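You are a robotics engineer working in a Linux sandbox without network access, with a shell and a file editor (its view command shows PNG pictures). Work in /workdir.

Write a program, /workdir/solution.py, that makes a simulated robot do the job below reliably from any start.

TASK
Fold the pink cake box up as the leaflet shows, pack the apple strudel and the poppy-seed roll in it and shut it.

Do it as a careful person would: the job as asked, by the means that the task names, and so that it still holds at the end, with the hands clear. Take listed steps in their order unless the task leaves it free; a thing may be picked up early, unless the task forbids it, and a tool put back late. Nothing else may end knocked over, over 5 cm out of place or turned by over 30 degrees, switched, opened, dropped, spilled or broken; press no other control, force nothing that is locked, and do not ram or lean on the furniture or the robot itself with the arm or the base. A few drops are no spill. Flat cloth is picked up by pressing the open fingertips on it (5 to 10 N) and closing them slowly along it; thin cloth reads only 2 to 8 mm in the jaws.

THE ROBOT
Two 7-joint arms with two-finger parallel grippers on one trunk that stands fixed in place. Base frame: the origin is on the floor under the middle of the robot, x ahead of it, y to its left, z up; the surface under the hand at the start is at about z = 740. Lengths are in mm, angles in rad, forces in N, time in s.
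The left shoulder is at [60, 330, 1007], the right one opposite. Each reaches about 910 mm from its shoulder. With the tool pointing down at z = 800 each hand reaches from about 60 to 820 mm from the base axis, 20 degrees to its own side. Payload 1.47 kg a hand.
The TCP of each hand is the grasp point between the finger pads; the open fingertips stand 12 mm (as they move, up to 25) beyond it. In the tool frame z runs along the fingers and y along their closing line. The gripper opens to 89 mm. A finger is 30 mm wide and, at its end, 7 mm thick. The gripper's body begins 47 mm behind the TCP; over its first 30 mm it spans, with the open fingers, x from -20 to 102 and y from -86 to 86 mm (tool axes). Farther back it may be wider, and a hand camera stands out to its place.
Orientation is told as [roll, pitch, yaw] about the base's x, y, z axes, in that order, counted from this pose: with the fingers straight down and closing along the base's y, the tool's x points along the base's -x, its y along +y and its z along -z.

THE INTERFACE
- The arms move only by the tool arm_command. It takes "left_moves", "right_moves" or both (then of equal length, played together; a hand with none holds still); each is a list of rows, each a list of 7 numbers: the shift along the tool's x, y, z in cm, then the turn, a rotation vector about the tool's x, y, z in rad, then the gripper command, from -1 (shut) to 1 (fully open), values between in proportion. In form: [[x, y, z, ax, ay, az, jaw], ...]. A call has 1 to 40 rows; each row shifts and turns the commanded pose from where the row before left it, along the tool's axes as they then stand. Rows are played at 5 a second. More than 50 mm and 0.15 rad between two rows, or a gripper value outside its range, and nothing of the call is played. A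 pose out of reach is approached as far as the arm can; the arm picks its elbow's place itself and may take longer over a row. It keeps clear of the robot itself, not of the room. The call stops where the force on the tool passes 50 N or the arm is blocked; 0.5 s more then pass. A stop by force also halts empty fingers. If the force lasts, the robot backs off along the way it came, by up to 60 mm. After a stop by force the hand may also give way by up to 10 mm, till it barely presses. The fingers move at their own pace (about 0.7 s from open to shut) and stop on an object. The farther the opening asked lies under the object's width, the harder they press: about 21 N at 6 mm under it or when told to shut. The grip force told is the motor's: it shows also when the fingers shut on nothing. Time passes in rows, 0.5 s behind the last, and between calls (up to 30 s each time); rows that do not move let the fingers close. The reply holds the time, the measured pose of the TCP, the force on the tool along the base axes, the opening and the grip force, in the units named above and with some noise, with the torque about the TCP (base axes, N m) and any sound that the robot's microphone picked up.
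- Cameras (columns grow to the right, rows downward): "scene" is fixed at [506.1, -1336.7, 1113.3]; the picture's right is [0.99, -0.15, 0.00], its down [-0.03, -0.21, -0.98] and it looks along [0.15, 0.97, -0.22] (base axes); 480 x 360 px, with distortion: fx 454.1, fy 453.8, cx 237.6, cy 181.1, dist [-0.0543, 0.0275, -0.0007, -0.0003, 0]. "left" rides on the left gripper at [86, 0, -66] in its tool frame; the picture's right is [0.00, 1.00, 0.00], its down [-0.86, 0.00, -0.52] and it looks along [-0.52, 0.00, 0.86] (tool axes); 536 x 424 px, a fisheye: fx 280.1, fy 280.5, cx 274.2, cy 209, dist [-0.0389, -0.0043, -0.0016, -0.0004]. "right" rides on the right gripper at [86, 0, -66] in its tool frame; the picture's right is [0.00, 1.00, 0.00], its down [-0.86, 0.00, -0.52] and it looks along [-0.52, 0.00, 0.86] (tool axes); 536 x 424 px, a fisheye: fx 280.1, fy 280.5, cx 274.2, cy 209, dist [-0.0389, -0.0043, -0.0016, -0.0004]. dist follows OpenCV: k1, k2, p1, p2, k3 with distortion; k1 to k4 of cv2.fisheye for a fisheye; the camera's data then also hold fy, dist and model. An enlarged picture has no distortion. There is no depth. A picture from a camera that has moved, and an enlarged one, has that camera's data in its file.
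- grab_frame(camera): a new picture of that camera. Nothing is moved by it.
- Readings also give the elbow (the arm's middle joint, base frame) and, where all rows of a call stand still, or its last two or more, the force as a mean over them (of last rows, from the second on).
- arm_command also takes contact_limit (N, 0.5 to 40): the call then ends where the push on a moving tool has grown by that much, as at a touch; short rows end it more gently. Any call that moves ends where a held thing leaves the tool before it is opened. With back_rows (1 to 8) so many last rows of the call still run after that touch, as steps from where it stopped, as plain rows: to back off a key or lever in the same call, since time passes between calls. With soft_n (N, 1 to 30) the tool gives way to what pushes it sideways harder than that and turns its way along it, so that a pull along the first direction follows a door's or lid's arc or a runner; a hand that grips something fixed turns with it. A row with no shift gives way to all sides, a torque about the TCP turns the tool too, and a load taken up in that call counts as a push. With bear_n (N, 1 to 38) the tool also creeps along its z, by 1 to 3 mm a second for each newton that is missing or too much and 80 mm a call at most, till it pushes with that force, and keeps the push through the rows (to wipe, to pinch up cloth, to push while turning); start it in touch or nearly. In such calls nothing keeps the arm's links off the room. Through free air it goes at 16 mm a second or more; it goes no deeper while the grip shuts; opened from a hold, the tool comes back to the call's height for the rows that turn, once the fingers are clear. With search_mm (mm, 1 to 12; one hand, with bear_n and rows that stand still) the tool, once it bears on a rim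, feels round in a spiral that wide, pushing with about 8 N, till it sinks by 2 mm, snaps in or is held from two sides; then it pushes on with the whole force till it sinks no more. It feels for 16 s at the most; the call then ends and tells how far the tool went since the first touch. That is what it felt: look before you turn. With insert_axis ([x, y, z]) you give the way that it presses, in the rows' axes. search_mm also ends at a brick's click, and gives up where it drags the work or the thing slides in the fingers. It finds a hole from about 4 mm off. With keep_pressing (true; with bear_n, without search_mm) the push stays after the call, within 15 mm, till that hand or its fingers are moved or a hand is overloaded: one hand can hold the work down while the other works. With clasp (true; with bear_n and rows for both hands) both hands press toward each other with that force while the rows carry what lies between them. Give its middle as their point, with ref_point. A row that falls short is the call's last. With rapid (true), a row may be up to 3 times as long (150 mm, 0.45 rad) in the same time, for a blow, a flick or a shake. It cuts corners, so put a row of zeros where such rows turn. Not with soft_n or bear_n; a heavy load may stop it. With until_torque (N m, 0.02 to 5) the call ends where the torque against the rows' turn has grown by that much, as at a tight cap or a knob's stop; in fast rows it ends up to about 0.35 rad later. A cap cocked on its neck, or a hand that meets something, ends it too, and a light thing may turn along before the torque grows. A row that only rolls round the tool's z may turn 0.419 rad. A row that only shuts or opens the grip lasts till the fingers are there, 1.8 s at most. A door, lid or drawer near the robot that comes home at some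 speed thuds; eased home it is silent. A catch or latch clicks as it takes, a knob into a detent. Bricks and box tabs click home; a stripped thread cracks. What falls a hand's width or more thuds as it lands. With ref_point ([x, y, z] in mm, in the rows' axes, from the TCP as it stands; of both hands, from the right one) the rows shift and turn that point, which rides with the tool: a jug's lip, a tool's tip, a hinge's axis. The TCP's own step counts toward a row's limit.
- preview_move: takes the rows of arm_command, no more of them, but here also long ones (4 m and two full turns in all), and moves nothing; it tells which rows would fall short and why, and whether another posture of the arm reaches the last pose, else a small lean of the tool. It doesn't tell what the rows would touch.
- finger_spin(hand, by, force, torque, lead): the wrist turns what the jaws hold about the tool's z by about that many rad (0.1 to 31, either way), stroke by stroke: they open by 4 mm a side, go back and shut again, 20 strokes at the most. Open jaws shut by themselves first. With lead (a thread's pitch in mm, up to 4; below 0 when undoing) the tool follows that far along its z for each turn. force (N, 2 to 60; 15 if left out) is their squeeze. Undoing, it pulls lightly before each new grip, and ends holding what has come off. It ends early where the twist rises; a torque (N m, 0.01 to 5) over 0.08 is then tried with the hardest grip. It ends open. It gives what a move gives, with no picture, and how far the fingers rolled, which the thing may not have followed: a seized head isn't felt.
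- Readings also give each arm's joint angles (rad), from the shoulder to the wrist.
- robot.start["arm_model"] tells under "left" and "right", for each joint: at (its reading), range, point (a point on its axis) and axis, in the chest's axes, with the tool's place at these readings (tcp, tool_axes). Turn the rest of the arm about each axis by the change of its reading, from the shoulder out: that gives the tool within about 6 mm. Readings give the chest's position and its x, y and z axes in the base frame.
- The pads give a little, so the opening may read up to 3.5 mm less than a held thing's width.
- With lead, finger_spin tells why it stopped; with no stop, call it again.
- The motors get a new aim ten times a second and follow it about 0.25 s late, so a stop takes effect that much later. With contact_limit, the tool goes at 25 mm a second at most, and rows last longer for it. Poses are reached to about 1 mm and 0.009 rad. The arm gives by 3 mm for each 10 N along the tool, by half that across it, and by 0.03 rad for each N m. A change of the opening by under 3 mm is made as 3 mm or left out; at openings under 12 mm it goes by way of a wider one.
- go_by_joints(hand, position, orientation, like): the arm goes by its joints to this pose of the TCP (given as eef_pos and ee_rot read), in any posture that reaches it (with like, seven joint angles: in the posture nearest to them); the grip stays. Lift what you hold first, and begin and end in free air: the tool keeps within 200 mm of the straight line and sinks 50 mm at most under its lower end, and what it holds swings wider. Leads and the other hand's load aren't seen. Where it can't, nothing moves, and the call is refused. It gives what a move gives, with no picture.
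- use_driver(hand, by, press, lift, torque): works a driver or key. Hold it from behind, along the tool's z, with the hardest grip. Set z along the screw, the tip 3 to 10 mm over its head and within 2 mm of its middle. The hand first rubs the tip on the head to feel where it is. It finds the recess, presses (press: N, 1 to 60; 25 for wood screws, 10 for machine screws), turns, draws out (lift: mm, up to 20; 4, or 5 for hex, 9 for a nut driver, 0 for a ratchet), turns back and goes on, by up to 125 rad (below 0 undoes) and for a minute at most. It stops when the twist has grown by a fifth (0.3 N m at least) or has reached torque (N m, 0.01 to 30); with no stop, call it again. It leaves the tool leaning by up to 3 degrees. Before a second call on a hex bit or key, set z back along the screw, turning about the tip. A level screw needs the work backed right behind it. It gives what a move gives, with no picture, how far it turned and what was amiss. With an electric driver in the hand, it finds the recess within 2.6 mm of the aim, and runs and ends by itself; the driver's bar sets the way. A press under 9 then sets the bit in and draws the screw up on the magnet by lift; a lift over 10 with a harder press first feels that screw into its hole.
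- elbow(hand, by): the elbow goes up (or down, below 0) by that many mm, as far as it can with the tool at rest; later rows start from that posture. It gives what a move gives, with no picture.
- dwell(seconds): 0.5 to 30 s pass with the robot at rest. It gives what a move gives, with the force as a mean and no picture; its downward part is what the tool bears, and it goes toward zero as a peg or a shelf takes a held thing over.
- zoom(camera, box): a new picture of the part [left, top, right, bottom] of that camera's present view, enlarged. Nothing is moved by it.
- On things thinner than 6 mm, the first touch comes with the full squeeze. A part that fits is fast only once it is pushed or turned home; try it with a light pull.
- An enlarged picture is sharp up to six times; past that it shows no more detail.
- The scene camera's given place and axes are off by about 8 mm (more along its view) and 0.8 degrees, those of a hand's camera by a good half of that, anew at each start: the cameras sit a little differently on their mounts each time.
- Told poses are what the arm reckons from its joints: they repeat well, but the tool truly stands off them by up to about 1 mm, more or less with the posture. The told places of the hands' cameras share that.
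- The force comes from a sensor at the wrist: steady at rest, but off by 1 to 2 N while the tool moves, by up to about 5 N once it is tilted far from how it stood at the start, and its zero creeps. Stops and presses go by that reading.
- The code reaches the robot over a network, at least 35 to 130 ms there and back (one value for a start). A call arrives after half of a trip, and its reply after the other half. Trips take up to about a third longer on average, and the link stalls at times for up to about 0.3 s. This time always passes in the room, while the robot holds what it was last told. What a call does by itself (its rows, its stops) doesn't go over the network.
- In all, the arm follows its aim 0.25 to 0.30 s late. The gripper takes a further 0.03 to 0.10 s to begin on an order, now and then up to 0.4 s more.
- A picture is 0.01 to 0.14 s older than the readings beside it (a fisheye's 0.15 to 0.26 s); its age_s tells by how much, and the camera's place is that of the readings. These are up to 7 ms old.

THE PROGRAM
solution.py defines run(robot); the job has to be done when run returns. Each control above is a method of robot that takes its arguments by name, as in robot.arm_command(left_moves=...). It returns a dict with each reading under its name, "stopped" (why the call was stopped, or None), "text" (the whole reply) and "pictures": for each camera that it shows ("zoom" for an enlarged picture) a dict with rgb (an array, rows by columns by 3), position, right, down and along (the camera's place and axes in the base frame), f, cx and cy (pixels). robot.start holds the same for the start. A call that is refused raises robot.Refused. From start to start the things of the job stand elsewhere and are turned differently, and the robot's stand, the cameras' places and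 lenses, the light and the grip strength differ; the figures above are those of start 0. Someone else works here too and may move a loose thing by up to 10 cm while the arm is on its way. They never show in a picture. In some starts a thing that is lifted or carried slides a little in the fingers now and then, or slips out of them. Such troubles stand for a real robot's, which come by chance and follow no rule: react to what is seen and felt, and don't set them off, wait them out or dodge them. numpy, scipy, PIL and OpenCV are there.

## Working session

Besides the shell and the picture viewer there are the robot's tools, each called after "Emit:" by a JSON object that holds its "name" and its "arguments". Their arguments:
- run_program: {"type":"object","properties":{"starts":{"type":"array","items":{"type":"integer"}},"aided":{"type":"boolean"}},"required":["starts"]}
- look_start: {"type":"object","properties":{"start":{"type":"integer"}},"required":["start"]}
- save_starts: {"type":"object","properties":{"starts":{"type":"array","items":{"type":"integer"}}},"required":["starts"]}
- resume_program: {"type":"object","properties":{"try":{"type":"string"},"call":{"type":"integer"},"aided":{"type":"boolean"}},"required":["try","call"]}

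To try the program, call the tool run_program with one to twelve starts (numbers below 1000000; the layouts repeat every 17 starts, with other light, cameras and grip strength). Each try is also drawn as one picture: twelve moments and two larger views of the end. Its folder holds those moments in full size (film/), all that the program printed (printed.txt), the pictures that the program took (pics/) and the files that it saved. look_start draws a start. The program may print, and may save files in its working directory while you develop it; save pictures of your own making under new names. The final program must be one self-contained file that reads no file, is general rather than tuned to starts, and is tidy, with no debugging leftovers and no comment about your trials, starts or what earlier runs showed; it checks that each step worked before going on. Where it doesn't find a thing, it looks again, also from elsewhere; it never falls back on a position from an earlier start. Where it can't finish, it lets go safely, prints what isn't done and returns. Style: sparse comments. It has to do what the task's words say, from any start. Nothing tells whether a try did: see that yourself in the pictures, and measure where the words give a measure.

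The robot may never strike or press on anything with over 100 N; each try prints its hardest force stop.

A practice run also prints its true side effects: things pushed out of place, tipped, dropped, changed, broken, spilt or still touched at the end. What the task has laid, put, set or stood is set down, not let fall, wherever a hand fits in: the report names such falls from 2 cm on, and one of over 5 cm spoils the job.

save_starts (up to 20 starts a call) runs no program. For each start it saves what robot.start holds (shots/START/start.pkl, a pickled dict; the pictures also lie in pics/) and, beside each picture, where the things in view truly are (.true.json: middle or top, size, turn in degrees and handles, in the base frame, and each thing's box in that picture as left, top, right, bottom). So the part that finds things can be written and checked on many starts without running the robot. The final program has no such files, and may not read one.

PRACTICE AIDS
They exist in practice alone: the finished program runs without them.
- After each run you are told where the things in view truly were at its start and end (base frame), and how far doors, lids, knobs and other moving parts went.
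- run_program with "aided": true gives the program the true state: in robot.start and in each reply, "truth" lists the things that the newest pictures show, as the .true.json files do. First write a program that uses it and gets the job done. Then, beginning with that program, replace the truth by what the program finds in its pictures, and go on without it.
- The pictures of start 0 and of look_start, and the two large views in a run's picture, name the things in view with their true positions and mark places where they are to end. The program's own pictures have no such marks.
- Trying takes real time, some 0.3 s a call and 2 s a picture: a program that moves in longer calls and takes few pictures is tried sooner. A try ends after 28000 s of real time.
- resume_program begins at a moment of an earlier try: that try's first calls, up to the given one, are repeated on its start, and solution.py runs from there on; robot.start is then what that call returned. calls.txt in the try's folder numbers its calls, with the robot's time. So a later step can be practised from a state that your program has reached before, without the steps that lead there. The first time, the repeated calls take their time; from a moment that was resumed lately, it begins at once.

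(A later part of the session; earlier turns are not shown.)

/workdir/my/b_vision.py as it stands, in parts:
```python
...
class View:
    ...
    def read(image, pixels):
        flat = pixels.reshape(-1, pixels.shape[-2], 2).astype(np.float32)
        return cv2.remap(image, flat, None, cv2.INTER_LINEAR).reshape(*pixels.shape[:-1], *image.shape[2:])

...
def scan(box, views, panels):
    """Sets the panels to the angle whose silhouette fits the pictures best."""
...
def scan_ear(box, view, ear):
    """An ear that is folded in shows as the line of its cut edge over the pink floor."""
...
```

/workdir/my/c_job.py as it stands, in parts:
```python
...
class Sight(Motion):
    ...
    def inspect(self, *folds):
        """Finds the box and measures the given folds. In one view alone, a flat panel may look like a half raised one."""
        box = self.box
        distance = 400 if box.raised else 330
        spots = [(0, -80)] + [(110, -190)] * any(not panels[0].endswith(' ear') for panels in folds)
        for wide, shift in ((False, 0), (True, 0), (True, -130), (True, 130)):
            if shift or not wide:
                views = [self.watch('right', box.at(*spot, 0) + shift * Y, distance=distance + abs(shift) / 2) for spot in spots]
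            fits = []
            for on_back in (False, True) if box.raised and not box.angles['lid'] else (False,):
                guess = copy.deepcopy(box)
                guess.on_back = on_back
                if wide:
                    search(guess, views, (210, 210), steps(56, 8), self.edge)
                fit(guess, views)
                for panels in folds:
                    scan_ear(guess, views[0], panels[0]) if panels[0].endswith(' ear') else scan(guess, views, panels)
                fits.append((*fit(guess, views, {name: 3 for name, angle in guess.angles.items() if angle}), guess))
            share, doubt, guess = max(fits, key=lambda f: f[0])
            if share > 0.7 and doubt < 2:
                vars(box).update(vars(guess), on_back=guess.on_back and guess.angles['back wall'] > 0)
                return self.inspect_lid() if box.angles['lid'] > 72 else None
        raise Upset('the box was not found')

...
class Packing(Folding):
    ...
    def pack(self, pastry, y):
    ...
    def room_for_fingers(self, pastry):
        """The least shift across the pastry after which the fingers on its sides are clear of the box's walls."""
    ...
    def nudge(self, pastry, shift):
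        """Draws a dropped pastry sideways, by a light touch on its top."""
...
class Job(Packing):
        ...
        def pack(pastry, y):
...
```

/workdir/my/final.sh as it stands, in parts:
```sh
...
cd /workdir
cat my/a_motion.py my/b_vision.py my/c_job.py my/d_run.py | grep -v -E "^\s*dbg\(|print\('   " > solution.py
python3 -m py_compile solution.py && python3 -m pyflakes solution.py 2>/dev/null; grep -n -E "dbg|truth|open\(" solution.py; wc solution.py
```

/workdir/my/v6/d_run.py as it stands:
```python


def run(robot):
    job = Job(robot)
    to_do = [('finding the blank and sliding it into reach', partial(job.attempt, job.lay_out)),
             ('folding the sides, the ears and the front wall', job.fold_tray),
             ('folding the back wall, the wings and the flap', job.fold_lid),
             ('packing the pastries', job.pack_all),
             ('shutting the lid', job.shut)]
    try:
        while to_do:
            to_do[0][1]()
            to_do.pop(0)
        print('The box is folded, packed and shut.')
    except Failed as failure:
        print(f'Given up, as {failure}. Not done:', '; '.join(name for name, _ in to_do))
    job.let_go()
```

```bash
cd /workdir; sed -n 421,830p my/c_job.py; cat my/shove.py my/shovebuild.sh my/sum.sh my/lg.sh
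```

```text
            # Rising as they close, the fingers ease the tabs over the floor.
            go(*[straddle(y, 5 + rise * s, 100 + s, (2 + 5 * s) * (inward - 0.4 * Z))
                 for y, s in ((71, 0), (75, 0.2), (78, 0.4), (80, 0.6), (83, 0.8), (86, 0.9), (89, 1), (89, 1))])
            dbg(self, 'down', 'left')
            go(*[straddle(93, 12, 93)] * 4)
            dbg(self, 'shut', 'left')
            if self.width('left') > 11:
                go(*[straddle(93, 14, 93, roll=roll) for roll in (3, 6, 6, 3, 0, 0)])
                dbg(self, 'rolled', 'left')
            if self.width('left') < 12:
                go(*[straddle(93, 8, 93, f * Z) for f in (0, 12, 22, 30, 30)])
                dbg(self, 'pinched', 'left')
                self.locked = self.width('left') < 11
                go(*[straddle(93, 8, 93, f * Z) for f in (15, 0, 0)])
            if self.locked and self.clicks >= 2:
                break
            go(*[straddle(64, 8, 104)] * 3)
        if not self.locked:
            go(straddle(64, 80, 104))
            raise Upset('the tabs are not in their slots')
        go(*[straddle(84, 8, 104)] * 3, straddle(84, 65, 104), *[straddle(92, 65)] * 3)
        go(straddle(92, 53), *[straddle(92, 50, force=f * Z) for f in (10, 20, 28, 28, 28)])
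        dbg(self, 'seated', 'left')
        go(straddle(92, 53), straddle(92, 130))

    def fold_back_wall(self, more):
        """Swings the tray up about the back wall's crease, by the friction of the fingers on its front."""
        box = self.box
        ahead = box.way(0, 1)
        R = leaning(upright(box.way(1, 0)), ahead, 28)

        def swing(tilt, push, gap=0):
            axes, middle = box.tray(tilt)
            centre = middle + axes @ vec(0, 98 + gap, 36)
            corner = tip_length(0) * R[:, 2] - 7 * abs(R[:, 1] @ axes[:, 1]) * axes[:, 1]
            force = push * unit(centre - box.at(0, -96.5, 0)) - min(push / 10, tilt / 30) * axes[:, 2]
            return self.tip_at('left', R, corner, centre, force)

        rest = box.angles['back wall']
        self.ready('left', raised(swing(rest, 0, 9), 100), (0, -215), 25, -5 * ahead)
        box.on_back = True
        self.go('left', swing(rest, 0, 9), swing(rest, 0, 3), *[swing(rest, 12)] * 3)
        dbg(self, 'catch', 'left')
        self.go('left', *[swing(tilt, 12) for tilt in np.linspace(rest, 90, 16)])
        self.wait(5 + more)
        dbg(self, 'swung', 'left')
        self.go('left', *[swing(*p) for p in ((82, 12), (74, 10), (66, 8), (58, 6), (50, 3), (46, 0, 3), (46, 0, 25))])
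        dbg(self, 'back', 'left')

    def set_upright(self):
        """Takes the near side wall and rocks the box from its back onto its floor."""
        box = self.box

        def grip(tilt, opening, off=0):
            axes, middle = box.tray(tilt)
            R = axes @ leaning(upright(-Y), Y, 36)
            return middle + axes @ vec(-91.5, 10, 24) - (tip_length(0) + off) * R[:, 2], R, opening

        tilts = np.linspace(box.angles['back wall'], 0.5, 8)
        self.park('right')
        self.travel('left', self.aloof(grip(tilts[0], 45)))
        self.confirm(box, self.look('left'))
        self.go('left', grip(tilts[0], 45, 60))
        self.go('left', grip(tilts[0], 45), contact_limit=5)
        self.jaws('left', 0)
        dbg(self, 'pinched', 'left')
        self.go('left', *[grip(tilt, 0) for tilt in tilts])
        dbg(self, 'rocked', 'left')
        self.jaws('left', 45)
        self.go('left', grip(tilts[-1], 45, 70))

    def fold_near_wing(self, more):
        box = self.box
        inward, ahead = box.way(1, 0), box.way(0, 1)
        R = leaning(leaning(upright(-ahead), ahead, self.lean_along('left', box.at(-40, -212, 0), ahead, 20)), inward, 5)
        self.ready('left', (box.at(-140, -190, 140), R, 0), (40, -232), 25, 7 * inward)
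        self.fold_over('left', 'near wing', Crease(box.at(-87, -205, 0), inward, 39), R, 158 + more)

    def fold_far_wing(self, more):
        box = self.box
        inward, back = box.way(-1, 0), box.way(0, -1)
        R = leaning(leaning(upright(back), back, 15), inward, 12)
        self.ready('right', (box.at(140, -270, 140), R, 0), (-30, -185), 25, 7 * inward)
        self.fold_over('right', 'far wing', Crease(box.at(87, -210, 0), inward, 39), R, 158 + more, 50 * back)

    def fold_flap(self, more):
        box = self.box
        inward = box.way(0, 1)
        R = leaning(leaning(upright(box.way(1, 0)), box.way(-1, 0), 17), inward, 5)
        self.ready('right', (box.at(-25, -380, 140), R, 0), (-30, -185), 25, 7 * inward)
        self.fold_over('right', 'flap', Crease(box.at(-25, -327.5, 0), inward, 39.5), R, 130 + more)

    def behind_lid(self, hinge, angle, radius, lean):
        """The right fingers' leading corner on a circle round the hinge (y, z), with the tool leaning back."""
        back = self.box.way(0, -1)
        R = leaning(upright(back), back, lean)
        return self.box.at(0, hinge[0] - radius * cos(angle), hinge[1] + radius * sin(angle)) - R @ vec(-15, 0, tip_length(0)), R, 0

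    def lower_lid(self):
        """Pushes the back wall up and the lid over until the wings are in, while the left fingers keep the box from sliding."""
        box = self.box
        ahead = box.way(0, 1)
        R = leaning(upright(box.way(1, 0)), ahead, 30)
        wall, top = (partial(self.behind_lid, hinge) for hinge in ((-96.5, 1.5), (-96.5, 51)))
        self.travel('right', wall(55, 370, 20))
        stop = box.at(0, 99, 38) - tip_corner(R, -ahead), R, 0
        self.lower('left', stop)
        self.confirm(self.box, self.look('left'))
        self.go('left', stop)
        self.go('right', wall(22, 320, 35), wall(12, 260, 40))
        self.go('right', wall(14, 195, 42), *[wall(a, 195, 45) for a in range(20, 81, 10)], wall(78, 80, 35), step=15)
        dbg(self, 'lid up', 'right')
        self.go('right', *[wall(a, 80, np.interp(a, (78, 116), (35, 10))) for a in (82, 90, 96, 102, 108, 112, 116)], step=8)
        dbg(self, 'wall up', 'right')
        self.go('right', top(152, 43, 10), top(158, 46, 10), step=4)
        dbg(self, 'lid down', 'right')

    def fork(self, ajar, bend):
        """The left fingers astride the flap's crease: one tip on the lid, the other on the flap."""
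        lid, flap = self.box.way(0, cos(ajar)) + sin(ajar) * Z, self.box.way(0, cos(bend - ajar)) - sin(bend - ajar) * Z
        hinge = self.box.way(1, 0)
        on_flap = 24 * flap + CARD / 2 * np.cross(hinge, flap)
        on_lid = CARD / 2 * np.cross(hinge, lid)
        along = (on_flap - on_lid) @ lid
        on_lid += (along - np.sqrt(FORK ** 2 - (on_flap - on_lid) @ (on_flap - on_lid) + along ** 2)) * lid
        across = unit(on_lid - on_flap)
        R = np.array([hinge, across, np.cross(hinge, across)]).T
        return self.box.at(0, -96.5, 49.5) + 183 * lid + (on_lid + on_flap) / 2 - tip_length(FORK) * R[:, 2], R, FORK

    def tuck_flap(self):
        """The left hand takes the lid over and tucks the flap in, while the right one backs the box."""
        ahead, bend = self.box.way(0, 1), min(50, self.box.angles['flap'] - 20)
        self.shift('left', 45 * ahead + 70 * Z)
        self.go('left', raised(self.fork(30, bend), 50))
        self.go('left', *[self.fork(ajar, bend) for ajar in (30, 26, 22, 18)], step=10)
        dbg(self, 'forked', 'left')
        wall = partial(self.behind_lid, (-96.5, 1.5))
        self.go('right', wall(95, 90, 15), wall(75, 70, 25), wall(70, 42, 25), wall(86, 40, 25), step=10)
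        dbg(self, 'backed', 'right')
        self.go('left', *[self.fork(18, b) for b in np.linspace(bend, 110, 8)])
        dbg(self, 'bent', 'left')
        self.go('left', *[self.fork(ajar, 110) for ajar in (16, 14, 12, 10.5, 9.5)])
        dbg(self, 'tucked', 'left')
        self.go('left', *[self.fork(*pose) for pose in ((9.5, 95), (9, 80), (8.5, 65), (7.5, 50), (6, 35), (4, 20))])
        dbg(self, 'free', 'left')

    def shut_lid(self, more):
        if self.box.angles['lid'] < 78:
            self.lower_lid()
            self.tuck_flap()
        else:
            self.park('right')
            self.travel('left', self.fork(40, 15))
            self.go('left', self.fork(15, 15))
        self.go('left', self.fork(0, 15), *[self.against('left', self.fork(-2, 15), (3 + more / 2) * Z)] * 2, step=6)
        self.wait(20)
        dbg(self, 'pressed', 'left')
        self.go('left', self.fork(4, 15), step=4)
        dbg(self, 'released', 'left')
        self.shift('right', 15 * self.box.way(0, -1))
        dbg(self, 'unbacked', 'right')


class Packing(Folding):
    """Carries the pastries low with the left hand, in a grip too light to dent them."""

    def gripping(self):
        forces = []
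        for _ in range(4):
            self.wait(0.5)
            forces.append(self.now['left_finger_force'])
        print('   grip', self.width('left'), np.round(np.mean(forces), 1), self.force('left'))
        return np.mean(forces) > 0.7 and abs(self.width('left') - GRIP) < 6

    def carry_on(self, hand):
        """A soft thing in a light grip is at times told as lost while it is still there."""
        super().carry_on(hand)
        if hand == 'left' and self.aim[hand][2] == GRIP and not self.gripping():
            raise Upset('the pastry is not in the fingers')

    def tool_for(self, place, yaw, pitch):
        """Tool axes for a grip across a pastry, pitched along it and rolled as far as the reach needs, and that roll."""
        along, across = turn(Z, yaw).T[:2]
        wrist = (place - self.arm['left'].shoulder) * vec(1, 1, 0) - 271 * sin(pitch) * along
        inward = -across * np.sign(across @ wrist + 1e-9)
        roll = next((a for a in range(25) if np.linalg.norm(wrist + 271 * sin(a) * inward) < 700), 25)
        return leaning(leaning(upright(along), -along, pitch), inward, roll), roll

    def touch_down(self, pose, leeway, ease, **options):
        """Lowers the hand to the pose, or until it is borne a little above it; then it eases off."""
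        for allowed in (3, 3, leeway):
            try:
                return self.go('left', pose, **options)
            except Upset:
                short = self.aim['left'][0][2] - pose[0][2]
                self.shift('left', ease * Z)
                if short < allowed:
                    return
        raise Upset('something is in the way of the fingers')

    def pack(self, pastry, y):
        box, slot = self.box, self.box.at(0, y, 0)
        if pastry.way(1, 0) @ (pastry.origin - self.arm['left'].shoulder) < 0:
            pastry.yaw += 180
        pastry.yaw = (pastry.yaw + 180) % 360 - 180
        leans = [(self.lean_needed('left', p, 695), along) for p, along in ((pastry.origin, pastry.way(1, 0)), (slot, box.way(1, 0)))]
        pitch = max(-lean * way @ along for (way, lean), along in leans)
        askew = self.tool_for(pastry.origin, pastry.yaw, pitch)[1]
        reach = 12 - 15 * sin(pitch) - 33 * sin(askew) - tip_length(GRIP)

        def hand(place, yaw, height=None, opening=GRIP):
            """The pose in which the pastry lies at the place, or is carried over it at the height."""
            R, roll = self.tool_for(place, yaw, pitch)
            if height is not None:
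                place = vec(*place[:2], COUNTER + height + 26 * sin(roll))
            return place + 15 * Z + reach * R[:, 2], R, opening

        def between(start, end):
            return [hand(start[0] + s * (end[0] - start[0]), start[1] + s * (end[1] - start[1]), CARRIED) for s in np.linspace(0, 1, 7)]

        def set_down(place, yaw):
            self.go('left', raised(hand(place, yaw), 22), step=8, contact_limit=2.5)
            self.touch_down(hand(place, yaw), 20, 1.5, step=2, contact_limit=2)
            dbg(self, 'down', 'left')
            pastry.origin, pastry.yaw = place, yaw

        self.travel('left', hand(pastry.origin, pastry.yaw, 150, 68))
        self.go('left', hand(pastry.origin, pastry.yaw, 100, 68))
        view = self.look('left')
        centre(pastry, view)
        self.confirm(pastry, view, 2.5)
        home = pastry.origin, pastry.yaw
        self.go('left', hand(*home, 70, 68))
        self.touch_down(hand(*home, opening=68), 15, 8, contact_limit=3)
        try:
            self.go('left', (*self.aim['left'][:2], GRIP))
            if not self.gripping():
                raise Upset(f'the {pastry.name} is not in the fingers')
            if askew > 9:
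                # Fingers that lean sideways cannot lift it, but they can draw it nearer.
                across = pastry.way(0, 1)
                nearer = across * np.sign(across @ (self.arm['left'].shoulder - pastry.origin)) * min(271 * (sin(askew) - sin(3)), 80)
                self.shift('left', nearer, step=6)
                pastry.origin = pastry.origin + nearer
                dbg(self, 'drawn', 'left')
                return
            self.go('left', raised(self.aim['left'], 12), hand(*home, CARRIED), step=12)
            self.go('left', *between(home, (slot, box.yaw)), step=25)
            pastry.origin, pastry.yaw = box.at(0, y, CARRIED), box.yaw
            view = self.look('left')
            shifts, pink = lengthwise(view, pastry, view.pink, 1)
            ahead = shifts[np.argmax(pink > 0.65)] - 3
            dbg(self, 'in hand', None, ahead)
            if abs(ahead) > 24:
                raise Upset(f'the {pastry.name} is not seen between the fingers and over the box')
            ahead -= np.clip(ahead, -2, 2)
            pastry.origin = pastry.at(ahead, 0, 0)
            view.known = view.known * (1 - cv2.dilate(view.draw(pastry), np.ones((15, 15))))
            self.confirm(box, view)
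            self.go('left', hand(box.at(-ahead, y, 0), box.yaw, CARRIED))
            set_down(box.at(-ahead, y, CARD), box.yaw)
        except Upset:
            p, R, _ = self.aim['left']
            if self.gripping():
                self.go('left', *between((p, np.degrees(np.arctan2(R[1, 0], R[0, 0]))), home), step=25)
                set_down(*home)
            raise
        finally:
            self.go('left', (*self.aim['left'][:2], 60))
            self.wait(0.5)
            self.shift('left', 45 * Z, step=15)
            self.shift('left', 70 * Z + 25 * self.lean_needed('left', pastry.origin)[0])

    def room_for_fingers(self, pastry):
        """The least shift across the pastry after which the fingers on its sides are clear of the box's walls."""
        span = pastry.origin + grid((-17, 0, 17), steps(48, 4)) @ pastry.R.T
        for shift in sorted(steps(70, 2), key=abs):
            out = (np.abs(self.box.local(span + pastry.way(0, shift))[:, :2]) + (3, 0)).max(1)
            if (out < 84).all() if self.box.holds(pastry) else (out > 104).all():
                return shift
        return 0

    def nudge(self, pastry, shift):
        """Draws a dropped pastry sideways, by a light touch on its top."""
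        R = self.tool_for(pastry.origin, (pastry.yaw + 90) % 180 - 90, 0)[0]
        top = pastry.at(0, 0, 30) - tip_length(0) * R[:, 2], R, 0
        self.travel('left', raised(top, 110))
        self.go('left', raised(top, 45))
        self.touch_down(raised(top, 1), 40, 1, step=2, contact_limit=2)
        touch = self.aim['left']
        self.go('left', *[touch] * 8, (touch[0] + pastry.way(0, shift + 8 * np.sign(shift)), R, 0), step=3, bear_n=4)
        dbg(self, 'nudged', 'left', shift)
        self.sync('left')
        self.shift('left', 110 * Z)

    def packed(self, pastry, y):
        x, at, _ = self.box.local(pastry.origin)
        return abs(x) < 10 and abs(at - y) < 10 and abs(sin(pastry.yaw - self.box.yaw)) < 0.12


class Job(Packing):
    def attempt(self, action):
        for attempt in range(4):
            try:
                if attempt:
                    self.clear()
                return action()
            except Upset as upset:
                print('Once more:', upset)
        raise Failed('a step kept going wrong')

    def work(self, action, least, *folds):
        """Repeats the action until the folds are seen to stand at the least angle, harder where they fell a little short."""
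        more = 0
        for attempt in range(6):
            try:
                if attempt:
                    self.clear()
                    self.inspect(*folds)
                    short = least - min(self.box.angles[panels[0]] for panels in folds)
                    if short <= 0:
                        return
                    more += 5 * (short < 15)
                if attempt < 5:
                    if not self.box.raised:
                        self.place(self.goal, 12 if attempt else 25)
                    action(more)
            except Upset as upset:
                print('Once more:', upset)
        raise Failed(f'the {folds[0][0]} does not stay folded')

    def move_box(self, reach, nearest):
        """Slides the box to where both hands reach it and `reach` mm ahead of it are clear of the pastries' board."""
        board = min(p.at(x, y, 0)[1] for p in self.pastries for x in (-95, 95) for y in (-33, 33))
        # A panel that ends flush with the counter gives the fingers no purchase: it must overhang or lie well inside.
        self.goal = Frame(self.edge + (105 if self.edge > 385 else 178), min(nearest, board - reach), 0)
        self.place(self.goal)

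    def lay_out(self):
        self.survey()
        self.calibrate('right')
        self.move_box(228, -200)
        self.calibrate('left')
        self.inspect()

    def fold_tray(self):
        for name in SIDES:
            self.work(partial(self.fold_side, name), 80, [name + ' side'])
        for end in ('back', 'front'):
            self.work(partial(self.fold_ears, end), EAR_FOLDED, *[[f'{name} {end} ear'] for name in SIDES])
        for _ in range(3):
            if not self.locked:
                self.work(self.fold_front, 80, FRONT)
        if not self.locked:
            raise Failed("the front wall's tabs do not go into their slots")
        self.box.angles.update(dict.fromkeys((*FRONT, 'near side', 'far side', 'near front ear', 'far front ear'), 90.0))

    def fold_lid(self):
        self.attempt(partial(self.move_box, 120, -120))
        self.work(self.fold_back_wall, 24, ['back wall'])
        folds = (self.fold_near_wing, 86, 'near wing'), (self.fold_far_wing, 86, 'far wing'), (self.fold_flap, 62, 'flap')
        for action, least, panel in folds:
            self.work(action, least, [panel])
        self.attempt(partial(self.inspect, ['near wing'], ['far wing']))
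        for action, least, panel in folds:
            if self.box.angles[panel] < least - 2:
                self.work(action, least, [panel])
        self.attempt(self.stand)

    def stand(self):
        for _ in range(3):
            if not self.box.on_back:
                return
            try:
                self.set_upright()
            finally:
                self.clear()
                self.inspect()
        raise Upset('the box stays on its back')

    def pack_all(self):
        def pack(pastry, y):
            for _ in range(5):
                self.inspect()
                self.find(pastry)
                if self.packed(pastry, y):
                    return
                shift = self.room_for_fingers(pastry)
                self.nudge(pastry, shift) if shift else self.pack(pastry, y)
            raise Upset(f'the {pastry.name} does not lie in its place')

        self.pastries.sort(key=lambda p: np.linalg.norm(p.origin - self.arm['left'].shoulder))
        for pastry, y in zip(self.pastries, (-42, 32)):
            self.attempt(partial(pack, pastry, y))

    def shut(self):
        self.attempt(self.inspect)
        self.work(self.shut_lid, 86, BACK)

    def let_go(self):
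        for step in (self.clear, *[partial(self.park, hand) for hand in HANDS]):
            try:
                step()
            except Upset as upset:
                print('While drawing back:', upset)
def shoved(job, names, seed):
    rng = np.random.default_rng(seed)
    def shove(thing):
        a, d = rng.uniform(0, 360), rng.uniform(25, 100)
        thing.origin = thing.origin + d * vec(cos(a), sin(a), 0); thing.yaw += rng.uniform(-8, 8)
        print('  -- SHOVED', thing.name, round(d * cos(a)), round(d * sin(a)))
    def wrap(name):
        action, seen = getattr(job, name), set()
        def wrapped(*a):
            key = a[0].name if name == 'pack' else a[0] if isinstance(a[0], str) else 0
            if key not in seen:
                seen.add(key); print('  -- in', name, key)
                if name == 'pack' and len(seen) == 1:
                    confirm = job.confirm
                    def late(thing, *b):
                        confirm(thing, *b); del job.confirm; shove(thing)
                    job.confirm = late
                else: shove(job.box)
            return action(*a)
        setattr(job, name, wrapped)
    for name in names: wrap(name)
#!/bin/bash
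cd /workdir
(cat my/shove.py; sed "s/    job = Job(robot)/    job = Job(robot); shoved(job, ${1:-('fold_side','fold_ears','fold_front','fold_back_wall','fold_near_wing','fold_far_wing','fold_flap','pack','shut_lid')}, int(abs(robot.start['left_eef_pos'][0])*10))/" my/d_run.py) | my/build.sh
#!/bin/bash
# short view of a run's log
for d in /workdir/runs/$1*; do echo "== $d"; grep -E "Once more|STOP|SOUND|Given up|folded, packed|While|Traceback|Error|  !|${2:-zzzz}" $d/log.txt | grep -v "changed by as much" | cut -c1-${3:-170}; done
#!/bin/bash
# lg.sh RUN from-regex nlines
awk -v r="$2" '$0~r{f=1} f' /workdir/runs/$1*/log.txt | sed 's/inner wall=[0-9\/]* *//; s/\(near\|far\) \(front\|back\) ear=[0-9\/]* *//g; s/; the commanded pose.*//' | head -${3:-40} | cut -c1-${4:-160}
```

```bash
cd /workdir; python3 - <<'E'
p='my/c_job.py'; s=open(p).read()
s=s.replace("""                shift = self.room_for_fingers(pastry)
                self.nudge(pastry, shift) if shift else self.pack(pastry, y)
""","""                shift = self.room_for_fingers(pastry)
                if abs(shift) > 2:
                    self.nudge(pastry, shift)
                else:
                    self.pack(pastry, y)
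""")
open(p,'w').write(s)
p='my/b_vision.py'; s=open(p).read()
open(p,'w').write(s)
p='my/c_job.py'; s=open(p).read()
s=s.replace("""                for panels in folds:
                    scan_ear(guess, views[0], panels[0]) if panels[0].endswith(' ear') else scan(guess, views, panels)
""","""                for panels in folds:
                    if panels[0].endswith(' ear'):
                        scan_ear(guess, views[0], panels[0])
                    else:
                        scan(guess, views, panels)
""")
open(p,'w').write(s)
E
my/final.sh; mkdir -p my/v7; cp my/a_motion.py my/b_vision.py my/c_job.py my/d_run.py my/v7/; cp solution.py my/solution_v7.py
```

```text
 1377  8342 67402 solution.py
```

Emit:
{"name": "run_program", "arguments": {"starts": [204,205,206,207,208,209,210,211]}}

```text
start 204: the program ran to its end; ended at 879 s after 455 calls; force stops 0; side effects: none; picture: runs/093_start204/film.png
truly, at the start (base frame, mm): pink cake box middle [607.0, -113.0, 741.0], turned 175.0 degrees; apple strudel middle [800.0, 210.0, 769.0], turned -145.0 degrees; pink cake box inside top [607.0, -115.0, 743.0], turned 175.0 degrees; poppy-seed roll middle [731.0, 162.0, 769.0], turned -145.0 degrees; pink cake box right side middle [492.0, -104.0, 741.0], turned to 0.0 degrees (shut 90.0, open 0.0); pink cake box right back ear middle [482.0, -223.0, 741.0], turned to 0.0 degrees (shut 90.0, open 0.0); pink cake box right front ear middle [502.0, 18.0, 741.0], turned to -0.0 degrees (shut 90.0, open 0.0); pink cake box back wall middle [597.0, -234.0, 741.0], turned to -0.0 degrees (shut 90.0, open 0.0); pink cake box right lid wing middle [481.0, -343.0, 741.0], turned to 0.0 degrees (shut 90.0, open 0.0); pink cake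 box front wall middle [617.0, 7.0, 741.0], turned to -0.0 degrees (shut 90.0, open 0.0); pink cake box lid middle [587.0, -349.0, 741.0], turned to 0.0 degrees (shut 90.0, open 0.0); pink cake box wall top middle [619.0, 34.0, 741.0], turned to -0.0 degrees (shut 90.0, open 0.0); pink cake box inner wall middle [622.0, 61.0, 741.0], turned to 0.0 degrees (shut 90.0, open 0.0); pink cake box left side middle [722.0, -123.0, 741.0], turned to 0.0 degrees (shut 90.0, open 0.0); pink cake box left back ear middle [712.0, -243.0, 741.0], turned to 0.0 degrees (shut 90.0, open 0.0); pink cake box left front ear middle [732.0, -1.0, 741.0], turned to -0.0 degrees (shut 90.0, open 0.0)
truly, at the end (base frame, mm): pink cake box middle [513.0, -128.0, 741.0], turned -180.0 degrees; apple strudel middle [513.0, -95.0, 758.0], turned -90.0 degrees; pink cake box inside top [513.0, -130.0, 743.0], turned -180.0 degrees; poppy-seed roll middle [512.0, -170.0, 758.0], turned -90.0 degrees; pink cake box right back ear middle [448.0, -222.0, 765.0], turned to 89.4 degrees (shut 90.0, open 0.0); pink cake box back wall middle [513.0, -226.0, 766.0], turned to 87.4 degrees (shut 90.0, open 0.0)
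truly, parts that move: pink cake box right side turns from 90 (shut) to 0 (open) degrees: 0 at the start, -0.1 to 156.2 on the way, 90.1 at the end; pink cake box right back ear turns from 90 (shut) to 0 (open) degrees: 0 at the start, -63.5 to 164.9 on the way, 89.4 at the end; pink cake box right front ear turns from 90 (shut) to 0 (open) degrees: -0 at the start, -63.5 to 164.5 on the way, 89.6 at the end; pink cake box back wall turns from 90 (shut) to 0 (open) degrees: -0 at the start, -0.1 to 90.6 on the way, 87.4 at the end; pink cake box right lid wing turns from 90 (shut) to 0 (open) degrees: 0 at the start, 0 to 160.8 on the way, 93.6 at the end; pink cake box front wall turns from 90 (shut) to 0 (open) degrees: -0 at the start, -0.1 to 90.6 on the way, 89.4 at the end; pink cake box lid turns from 90 (shut) to 0 (open) degrees: 0 at the start, -1 to 93.1 on the way, 93.1 at the end; pink cake box wall top turns from 90 (shut) to 0 (open) degrees: -0 at the start, -0 to 97.7 on the way, 91.8 at the end
The box is folded, packed and shut.

start 205: the program ran to its end; ended at 880 s after 456 calls; force stops 0; side effects: none; picture: runs/093_start205/film.png
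truly, at the start (base frame, mm): pink cake box middle [656.0, -212.0, 741.0], turned -173.0 degrees; apple strudel middle [693.0, 117.0, 769.0], turned 153.0 degrees; pink cake box inside top [656.0, -214.0, 743.0], turned -173.0 degrees; poppy-seed roll middle [619.0, 155.0, 769.0], turned 153.0 degrees; folded green t-shirt middle [648.0, 770.0, 771.0], turned -89.0 degrees; pink cake box right side middle [541.0, -225.0, 741.0], turned to 0.0 degrees (shut 90.0, open 0.0); folded blue t-shirt middle [640.0, 761.0, 750.0], turned -91.0 degrees; pink cake box right back ear middle [555.0, -345.0, 741.0], turned to 0.0 degrees (shut 90.0, open 0.0); pink cake box right front ear middle [527.0, -104.0, 741.0], turned to -0.0 degrees (shut 90.0, open 0.0); pink cake box right lid wing middle [578.0, -462.0, 741.0], turned to 0.0 degrees (shut 90.0, open 0.0); pink cake box back wall middle [670.0, -332.0, 741.0], turned to -0.0 degrees (shut 90.0, open 0.0); pink cake box front wall middle [642.0, -92.0, 741.0], turned to -0.0 degrees (shut 90.0, open 0.0); pink cake box wall top middle [639.0, -65.0, 741.0], turned to -0.0 degrees (shut 90.0, open 0.0)
truly, at the end (base frame, mm): pink cake box middle [510.0, -121.0, 741.0], turned -179.0 degrees; apple strudel middle [511.0, -90.0, 758.0], turned 91.0 degrees; pink cake box inside top [510.0, -123.0, 743.0], turned -179.0 degrees; poppy-seed roll middle [512.0, -165.0, 758.0], turned 91.0 degrees; pink cake box right back ear middle [448.0, -216.0, 765.0], turned to 89.4 degrees (shut 90.0, open 0.0); pink cake box back wall middle [512.0, -219.0, 766.0], turned to 87.4 degrees (shut 90.0, open 0.0)
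truly, parts that move: pink cake box right side turns from 90 (shut) to 0 (open) degrees: 0 at the start, -0.1 to 157.6 on the way, 89.9 at the end; pink cake box right back ear turns from 90 (shut) to 0 (open) degrees: 0 at the start, -68.1 to 164.4 on the way, 89.4 at the end; pink cake box right front ear turns from 90 (shut) to 0 (open) degrees: -0 at the start, -68.1 to 164.4 on the way, 89.6 at the end; pink cake box right lid wing turns from 90 (shut) to 0 (open) degrees: 0 at the start, -0.1 to 157.1 on the way, 91.2 at the end; pink cake box back wall turns from 90 (shut) to 0 (open) degrees: -0 at the start, -0.1 to 90.6 on the way, 87.4 at the end; pink cake box front wall turns from 90 (shut) to 0 (open) degrees: -0 at the start, -0.1 to 90.6 on the way, 89.4 at the end; pink cake box wall top turns from 90 (shut) to 0 (open) degrees: -0 at the start, -0 to 97.8 on the way, 92.5 at the end; pink cake box lid flap turns from 90 (shut) to 0 (open) degrees: 0 at the start, 0 to 134.9 on the way, 86.9 at the end
The box is folded, packed and shut.

start 206: the program ran to its end; ended at 896 s after 452 calls; force stops 0; side effects: none; picture: runs/093_start206/film.png
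truly, at the start (base frame, mm): pink cake box middle [652.0, -252.0, 741.0], turned 179.0 degrees; apple strudel middle [463.0, 154.0, 769.0], turned -11.0 degrees; pink cake box inside top [652.0, -254.0, 743.0], turned 179.0 degrees; poppy-seed roll middle [545.0, 138.0, 769.0], turned -11.0 degrees; cooling board middle [504.0, 146.0, 747.0], turned -11.0 degrees; pink cake box right side middle [536.0, -250.0, 741.0], turned to 0.0 degrees (shut 90.0, open 0.0); pink cake box right front ear middle [539.0, -127.0, 741.0], turned to -0.0 degrees (shut 90.0, open 0.0); pink cake box right back ear middle [534.0, -370.0, 741.0], turned to 0.0 degrees (shut 90.0, open 0.0); pink cake box inner wall middle [656.0, -77.0, 741.0], turned to 0.0 degrees (shut 90.0, open 0.0); pink cake box wall top middle [655.0, -104.0, 741.0], turned to -0.0 degrees (shut 90.0, open 0.0); pink cake box front wall middle [654.0, -131.0, 741.0], turned to -0.0 degrees (shut 90.0, open 0.0); pink cake box right lid wing middle [541.0, -489.0, 741.0], turned to 0.0 degrees (shut 90.0, open 0.0); pink cake box back wall middle [650.0, -373.0, 741.0], turned to -0.0 degrees (shut 90.0, open 0.0)
truly, at the end (base frame, mm): pink cake box middle [543.0, -127.0, 741.0], turned -179.0 degrees; apple strudel middle [543.0, -169.0, 758.0], turned 91.0 degrees; pink cake box inside top [543.0, -129.0, 743.0], turned -179.0 degrees; poppy-seed roll middle [540.0, -95.0, 758.0], turned 91.0 degrees; cooling board middle [504.0, 146.0, 747.0], turned -11.0 degrees; pink cake box right back ear middle [480.0, -222.0, 765.0], turned to 89.4 degrees (shut 90.0, open 0.0); pink cake box back wall middle [545.0, -224.0, 766.0], turned to 87.4 degrees (shut 90.0, open 0.0)
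truly, parts that move: pink cake box right side turns from 90 (shut) to 0 (open) degrees: 0 at the start, 0 to 157.6 on the way, 90.2 at the end; pink cake box right front ear turns from 90 (shut) to 0 (open) degrees: -0 at the start, -67.9 to 164.9 on the way, 89.6 at the end; pink cake box right back ear turns from 90 (shut) to 0 (open) degrees: 0 at the start, -67.9 to 166.1 on the way, 89.4 at the end; pink cake box inner wall turns from 90 (shut) to 0 (open) degrees: 0 at the start, 0 to 110 on the way, 86.2 at the end; pink cake box wall top turns from 90 (shut) to 0 (open) degrees: -0 at the start, -0 to 97.9 on the way, 93 at the end; pink cake box front wall turns from 90 (shut) to 0 (open) degrees: -0 at the start, -0.1 to 90.6 on the way, 89.4 at the end; pink cake box right lid wing turns from 90 (shut) to 0 (open) degrees: 0 at the start, 0 to 155.7 on the way, 90.5 at the end; pink cake box back wall turns from 90 (shut) to 0 (open) degrees: -0 at the start, -0.1 to 90.6 on the way, 87.4 at the end
The box is folded, packed and shut.

start 207: the program ran to its end; ended at 934 s after 476 calls; force stops 0; side effects: none; picture: runs/093_start207/film.png
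truly, at the start (base frame, mm): pink cake box middle [570.0, -228.0, 741.0], turned 152.0 degrees; apple strudel middle [696.0, 137.0, 769.0], turned -106.0 degrees; pink cake box inside top [569.0, -229.0, 743.0], turned 152.0 degrees; poppy-seed roll middle [672.0, 57.0, 769.0], turned -106.0 degrees; pink cake box right back ear middle [412.0, -280.0, 741.0], turned to 0.0 degrees (shut 90.0, open 0.0); pink cake box right side middle [468.0, -174.0, 741.0], turned to 0.0 degrees (shut 90.0, open 0.0); pink cake box back wall middle [514.0, -335.0, 741.0], turned to -0.0 degrees (shut 90.0, open 0.0); folded green t-shirt middle [648.0, 720.0, 771.0], turned -89.0 degrees; pink cake box right lid wing middle [365.0, -390.0, 741.0], turned to 0.0 degrees (shut 90.0, open 0.0); folded blue t-shirt middle [640.0, 711.0, 750.0], turned -91.0 degrees; pink cake box lid middle [460.0, -437.0, 741.0], turned to -0.0 degrees (shut 90.0, open 0.0); pink cake box right front ear middle [525.0, -66.0, 741.0], turned to -0.0 degrees (shut 90.0, open 0.0); pink cake box front wall middle [627.0, -121.0, 741.0], turned to -0.0 degrees (shut 90.0, open 0.0); pink cake box left back ear middle [616.0, -388.0, 741.0], turned to 0.0 degrees (shut 90.0, open 0.0); pink cake box left side middle [673.0, -282.0, 741.0], turned to 0.0 degrees (shut 90.0, open 0.0); pink cake box wall top middle [639.0, -97.0, 741.0], turned to -0.0 degrees (shut 90.0, open 0.0)
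truly, at the end (base frame, mm): pink cake box middle [516.0, -137.0, 741.0], turned -180.0 degrees; apple strudel middle [516.0, -179.0, 758.0], turned -90.0 degrees; pink cake box inside top [516.0, -138.0, 743.0], turned -180.0 degrees; poppy-seed roll middle [515.0, -104.0, 758.0], turned -90.0 degrees; pink cake box right back ear middle [452.0, -231.0, 766.0], turned to 89.4 degrees (shut 90.0, open 0.0); pink cake box back wall middle [516.0, -234.0, 766.0], turned to 87.4 degrees (shut 90.0, open 0.0); pink cake box left back ear middle [581.0, -230.0, 766.0], turned to 89.4 degrees (shut 90.0, open 0.0)
truly, parts that move: pink cake box right back ear turns from 90 (shut) to 0 (open) degrees: 0 at the start, -63.3 to 164.7 on the way, 89.4 at the end; pink cake box right side turns from 90 (shut) to 0 (open) degrees: 0 at the start, -0.2 to 156.1 on the way, 89.9 at the end; pink cake box back wall turns from 90 (shut) to 0 (open) degrees: -0 at the start, -0.1 to 90.5 on the way, 87.4 at the end; pink cake box right lid wing turns from 90 (shut) to 0 (open) degrees: 0 at the start, -0.1 to 156.5 on the way, 90.9 at the end; pink cake box lid turns from 90 (shut) to 0 (open) degrees: -0 at the start, -1 to 93.1 on the way, 93.1 at the end; pink cake box right front ear turns from 90 (shut) to 0 (open) degrees: -0 at the start, -63.3 to 166.9 on the way, 89.6 at the end; pink cake box front wall turns from 90 (shut) to 0 (open) degrees: -0 at the start, -0.1 to 90.8 on the way, 89.4 at the end; pink cake box left back ear turns from 90 (shut) to 0 (open) degrees: 0 at the start, -76.3 to 164.4 on the way, 89.4 at the end
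The box is folded, packed and shut.

start 208: the program ran to its end; ended at 971 s after 484 calls; force stops 0; side effects: none; picture: runs/093_start208/film.png
truly, at the start (base frame, mm): pink cake box middle [573.0, -182.0, 741.0], turned 139.0 degrees; apple strudel middle [565.0, 192.0, 769.0], turned -145.0 degrees; pink cake box inside top [572.0, -183.0, 743.0], turned 139.0 degrees; poppy-seed roll middle [496.0, 143.0, 769.0], turned -145.0 degrees; pink cake box right back ear middle [407.0, -198.0, 741.0], turned to 0.0 degrees (shut 90.0, open 0.0); pink cake box right side middle [485.0, -107.0, 741.0], turned to 0.0 degrees (shut 90.0, open 0.0); pink cake box back wall middle [494.0, -274.0, 741.0], turned to -0.0 degrees (shut 90.0, open 0.0); cooling board middle [530.0, 167.0, 747.0], turned -145.0 degrees; pink cake box right lid wing middle [337.0, -294.0, 741.0], turned to 0.0 degrees (shut 90.0, open 0.0); pink cake box lid middle [419.0, -361.0, 741.0], turned to 0.0 degrees (shut 90.0, open 0.0); pink cake box right front ear middle [565.0, -14.0, 741.0], turned to -0.0 degrees (shut 90.0, open 0.0); pink cake box left back ear middle [582.0, -348.0, 741.0], turned to 0.0 degrees (shut 90.0, open 0.0); pink cake box front wall middle [652.0, -90.0, 741.0], turned to -0.0 degrees (shut 90.0, open 0.0); pink cake box left side middle [661.0, -257.0, 741.0], turned to 0.0 degrees (shut 90.0, open 0.0); pink cake box wall top middle [670.0, -70.0, 741.0], turned to -0.0 degrees (shut 90.0, open 0.0); pink cake box left lid wing middle [497.0, -433.0, 741.0], turned to 0.0 degrees (shut 90.0, open 0.0)
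truly, at the end (base frame, mm): pink cake box middle [543.0, -127.0, 741.0], turned 179.0 degrees; apple strudel middle [545.0, -93.0, 758.0], turned -92.0 degrees; pink cake box inside top [543.0, -128.0, 743.0], turned 179.0 degrees; poppy-seed roll middle [543.0, -169.0, 758.0], turned -91.0 degrees; cooling board middle [530.0, 167.0, 747.0], turned -145.0 degrees; pink cake box right back ear middle [477.0, -219.0, 765.0], turned to 89.4 degrees (shut 90.0, open 0.0); pink cake box back wall middle [541.0, -224.0, 766.0], turned to 87.5 degrees (shut 90.0, open 0.0)
truly, parts that move: pink cake box right back ear turns from 90 (shut) to 0 (open) degrees: 0 at the start, -66.5 to 165.8 on the way, 89.4 at the end; pink cake box right side turns from 90 (shut) to 0 (open) degrees: 0 at the start, 0 to 157.1 on the way, 90.1 at the end; pink cake box back wall turns from 90 (shut) to 0 (open) degrees: -0 at the start, -0.1 to 90.6 on the way, 87.5 at the end; pink cake box right lid wing turns from 90 (shut) to 0 (open) degrees: 0 at the start, 0 to 155.4 on the way, 90.5 at the end; pink cake box lid turns from 90 (shut) to 0 (open) degrees: 0 at the start, -1 to 93.9 on the way, 93.9 at the end; pink cake box right front ear turns from 90 (shut) to 0 (open) degrees: -0 at the start, -66.5 to 165.6 on the way, 89.6 at the end; pink cake box left back ear turns from 90 (shut) to 0 (open) degrees: 0 at the start, -75.8 to 164.3 on the way, 89.4 at the end; pink cake box front wall turns from 90 (shut) to 0 (open) degrees: -0 at the start, -0 to 90.6 on the way, 89.4 at the end
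The box is folded, packed and shut.

start 209: the program ran to its end; ended at 956 s after 502 calls; force stops 0; side effects: none; picture: runs/093_start209/film.png
truly, at the start (base frame, mm): pink cake box middle [564.0, -291.0, 741.0], turned -153.0 degrees; apple strudel middle [613.0, 209.0, 769.0], turned -17.0 degrees; pink cake box inside top [565.0, -292.0, 743.0], turned -153.0 degrees; poppy-seed roll middle [693.0, 184.0, 769.0], turned -17.0 degrees; pink cake box front wall middle [509.0, -183.0, 741.0], turned to -0.0 degrees (shut 90.0, open 0.0); pink cake box wall top middle [497.0, -159.0, 741.0], turned to -0.0 degrees (shut 90.0, open 0.0); pink cake box right front ear middle [406.0, -235.0, 741.0], turned to -0.0 degrees (shut 90.0, open 0.0); pink cake box inner wall middle [484.0, -135.0, 741.0], turned to 0.0 degrees (shut 90.0, open 0.0); pink cake box right side middle [461.0, -344.0, 741.0], turned to 0.0 degrees (shut 90.0, open 0.0); pink cake box left front ear middle [611.0, -129.0, 741.0], turned to -0.0 degrees (shut 90.0, open 0.0); pink cake box left side middle [667.0, -238.0, 741.0], turned to 0.0 degrees (shut 90.0, open 0.0); pink cake box back wall middle [620.0, -398.0, 741.0], turned to -0.0 degrees (shut 90.0, open 0.0); pink cake box right back ear middle [517.0, -450.0, 741.0], turned to 0.0 degrees (shut 90.0, open 0.0); folded green t-shirt middle [648.0, 820.0, 771.0], turned -89.0 degrees; folded blue t-shirt middle [640.0, 812.0, 750.0], turned -91.0 degrees; pink cake box left back ear middle [722.0, -345.0, 741.0], turned to 0.0 degrees (shut 90.0, open 0.0)
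truly, at the end (base frame, mm): pink cake box middle [508.0, -123.0, 741.0], turned -178.0 degrees; apple strudel middle [509.0, -167.0, 758.0], turned -88.0 degrees; pink cake box inside top [509.0, -125.0, 743.0], turned -178.0 degrees; poppy-seed roll middle [507.0, -90.0, 758.0], turned -88.0 degrees; pink cake box right back ear middle [447.0, -218.0, 765.0], turned to 89.4 degrees (shut 90.0, open 0.0); cooling board middle [653.0, 196.0, 747.0], turned -17.0 degrees; pink cake box back wall middle [511.0, -221.0, 766.0], turned to 87.4 degrees (shut 90.0, open 0.0)
truly, parts that move: pink cake box front wall turns from 90 (shut) to 0 (open) degrees: -0 at the start, -0.1 to 90.6 on the way, 89.4 at the end; pink cake box wall top turns from 90 (shut) to 0 (open) degrees: -0 at the start, -0.2 to 97.7 on the way, 91.7 at the end; pink cake box right front ear turns from 90 (shut) to 0 (open) degrees: -0 at the start, -70.1 to 167.6 on the way, 89.6 at the end; pink cake box inner wall turns from 90 (shut) to 0 (open) degrees: 0 at the start, 0 to 109.9 on the way, 87.5 at the end; pink cake box right side turns from 90 (shut) to 0 (open) degrees: 0 at the start, -0.1 to 158.2 on the way, 90 at the end; pink cake box left front ear turns from 90 (shut) to 0 (open) degrees: -0 at the start, -76.1 to 157.7 on the way, 89.6 at the end; pink cake box left side turns from 90 (shut) to 0 (open) degrees: 0 at the start, 0 to 160.1 on the way, 89.9 at the end; pink cake box back wall turns from 90 (shut) to 0 (open) degrees: -0 at the start, -0.1 to 90.5 on the way, 87.4 at the end
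The box is folded, packed and shut.

start 210: the program ran to its end; ended at 934 s after 483 calls; force stops 0; side effects: none; picture: runs/093_start210/film.png
truly, at the start (base frame, mm): pink cake box middle [588.0, -74.0, 741.0], turned -169.0 degrees; apple strudel middle [830.0, 161.0, 769.0], turned -180.0 degrees; pink cake box inside top [589.0, -76.0, 743.0], turned -169.0 degrees; poppy-seed roll middle [746.0, 161.0, 769.0], turned -180.0 degrees; pink cake box lid middle [632.0, -306.0, 741.0], turned to 0.0 degrees (shut 90.0, open 0.0); pink cake box right lid wing middle [528.0, -329.0, 741.0], turned to 0.0 degrees (shut 90.0, open 0.0); pink cake box back wall middle [611.0, -193.0, 741.0], turned to -0.0 degrees (shut 90.0, open 0.0); pink cake box right back ear middle [497.0, -214.0, 741.0], turned to 0.0 degrees (shut 90.0, open 0.0); pink cake box lid flap middle [652.0, -416.0, 741.0], turned to 0.0 degrees (shut 90.0, open 0.0); pink cake box left lid wing middle [736.0, -290.0, 741.0], turned to 0.0 degrees (shut 90.0, open 0.0); pink cake box left back ear middle [724.0, -171.0, 741.0], turned to 0.0 degrees (shut 90.0, open 0.0); pink cake box right side middle [475.0, -95.0, 741.0], turned to 0.0 degrees (shut 90.0, open 0.0); pink cake box left side middle [702.0, -53.0, 741.0], turned to 0.0 degrees (shut 90.0, open 0.0); pink cake box inner wall middle [556.0, 98.0, 741.0], turned to 0.0 degrees (shut 90.0, open 0.0); pink cake box right front ear middle [452.0, 25.0, 741.0], turned to -0.0 degrees (shut 90.0, open 0.0); pink cake box wall top middle [561.0, 71.0, 741.0], turned to -0.0 degrees (shut 90.0, open 0.0)
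truly, at the end (base frame, mm): pink cake box middle [515.0, -125.0, 741.0], turned -179.0 degrees; apple strudel middle [512.0, -93.0, 758.0], turned -89.0 degrees; pink cake box inside top [515.0, -127.0, 743.0], turned -179.0 degrees; poppy-seed roll middle [514.0, -169.0, 758.0], turned -89.0 degrees; pink cake box right back ear middle [452.0, -220.0, 765.0], turned to 89.4 degrees (shut 90.0, open 0.0); pink cake box back wall middle [517.0, -223.0, 766.0], turned to 87.4 degrees (shut 90.0, open 0.0)
truly, parts that move: pink cake box lid turns from 90 (shut) to 0 (open) degrees: 0 at the start, -1 to 93.8 on the way, 93.8 at the end; pink cake box right lid wing turns from 90 (shut) to 0 (open) degrees: 0 at the start, 0 to 157.1 on the way, 91.2 at the end; pink cake box back wall turns from 90 (shut) to 0 (open) degrees: -0 at the start, -0.1 to 90.6 on the way, 87.4 at the end; pink cake box right back ear turns from 90 (shut) to 0 (open) degrees: 0 at the start, -66.4 to 165.9 on the way, 89.4 at the end; pink cake box lid flap turns from 90 (shut) to 0 (open) degrees: 0 at the start, 0 to 135.3 on the way, 85.9 at the end; pink cake box left lid wing turns from 90 (shut) to 0 (open) degrees: 0 at the start, 0 to 157.6 on the way, 91.5 at the end; pink cake box left back ear turns from 90 (shut) to 0 (open) degrees: 0 at the start, -76.7 to 164.3 on the way, 89.4 at the end; pink cake box right side turns from 90 (shut) to 0 (open) degrees: 0 at the start, -0.1 to 157.1 on the way, 90 at the end
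The box is folded, packed and shut.

start 211: the program ran to its end; ended at 922 s after 475 calls; force stops 1, the hardest at 50 N; side effects: none; picture: runs/093_start211/film.png
truly, at the start (base frame, mm): pink cake box middle [645.0, -90.0, 741.0], turned -171.0 degrees; apple strudel middle [701.0, 250.0, 769.0], turned -29.0 degrees; pink cake box inside top [645.0, -91.0, 743.0], turned -171.0 degrees; poppy-seed roll middle [774.0, 209.0, 769.0], turned -29.0 degrees; pink cake box right side middle [531.0, -107.0, 741.0], turned to 0.0 degrees (shut 90.0, open 0.0); pink cake box right back ear middle [549.0, -226.0, 741.0], turned to 0.0 degrees (shut 90.0, open 0.0); pink cake box right front ear middle [512.0, 14.0, 741.0], turned to -0.0 degrees (shut 90.0, open 0.0); pink cake box back wall middle [663.0, -209.0, 741.0], turned to -0.0 degrees (shut 90.0, open 0.0); pink cake box front wall middle [627.0, 30.0, 741.0], turned to -0.0 degrees (shut 90.0, open 0.0); pink cake box right lid wing middle [577.0, -343.0, 741.0], turned to 0.0 degrees (shut 90.0, open 0.0); pink cake box wall top middle [622.0, 57.0, 741.0], turned to -0.0 degrees (shut 90.0, open 0.0); pink cake box inner wall middle [618.0, 83.0, 741.0], turned to 0.0 degrees (shut 90.0, open 0.0); pink cake box lid middle [681.0, -323.0, 741.0], turned to 0.0 degrees (shut 90.0, open 0.0); pink cake box left side middle [759.0, -72.0, 741.0], turned to 0.0 degrees (shut 90.0, open 0.0); pink cake box left back ear middle [777.0, -191.0, 741.0], turned to 0.0 degrees (shut 90.0, open 0.0); pink cake box left front ear middle [741.0, 49.0, 741.0], turned to -0.0 degrees (shut 90.0, open 0.0)
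truly, at the end (base frame, mm): pink cake box middle [564.0, -120.0, 741.0], turned -180.0 degrees; apple strudel middle [564.0, -163.0, 758.0], turned -90.0 degrees; pink cake box inside top [564.0, -122.0, 743.0], turned -180.0 degrees; poppy-seed roll middle [563.0, -88.0, 758.0], turned -90.0 degrees; pink cake box right back ear middle [500.0, -214.0, 766.0], turned to 89.4 degrees (shut 90.0, open 0.0); pink cake box back wall middle [564.0, -218.0, 766.0], turned to 87.4 degrees (shut 90.0, open 0.0)
truly, parts that move: pink cake box right side turns from 90 (shut) to 0 (open) degrees: 0 at the start, -0.1 to 157.7 on the way, 89.8 at the end; pink cake box right back ear turns from 90 (shut) to 0 (open) degrees: 0 at the start, -68.3 to 163.2 on the way, 89.4 at the end; pink cake box right front ear turns from 90 (shut) to 0 (open) degrees: -0 at the start, -68.3 to 161.6 on the way, 89.6 at the end; pink cake box back wall turns from 90 (shut) to 0 (open) degrees: -0 at the start, -0.1 to 90.6 on the way, 87.4 at the end; pink cake box front wall turns from 90 (shut) to 0 (open) degrees: -0 at the start, -0 to 90.8 on the way, 89.4 at the end; pink cake box right lid wing turns from 90 (shut) to 0 (open) degrees: 0 at the start, -0.1 to 157.9 on the way, 91.7 at the end; pink cake box wall top turns from 90 (shut) to 0 (open) degrees: -0 at the start, -0 to 98 on the way, 92.9 at the end; pink cake box inner wall turns from 90 (shut) to 0 (open) degrees: 0 at the start, 0 to 109.7 on the way, 86.2 at the end
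Once more: stopped in row 2 (left hand): the force on the tool passed its limit at 50 N (the readings are from after the stop); the commanded pose is now the measured one
The box is folded, packed and shut.
```

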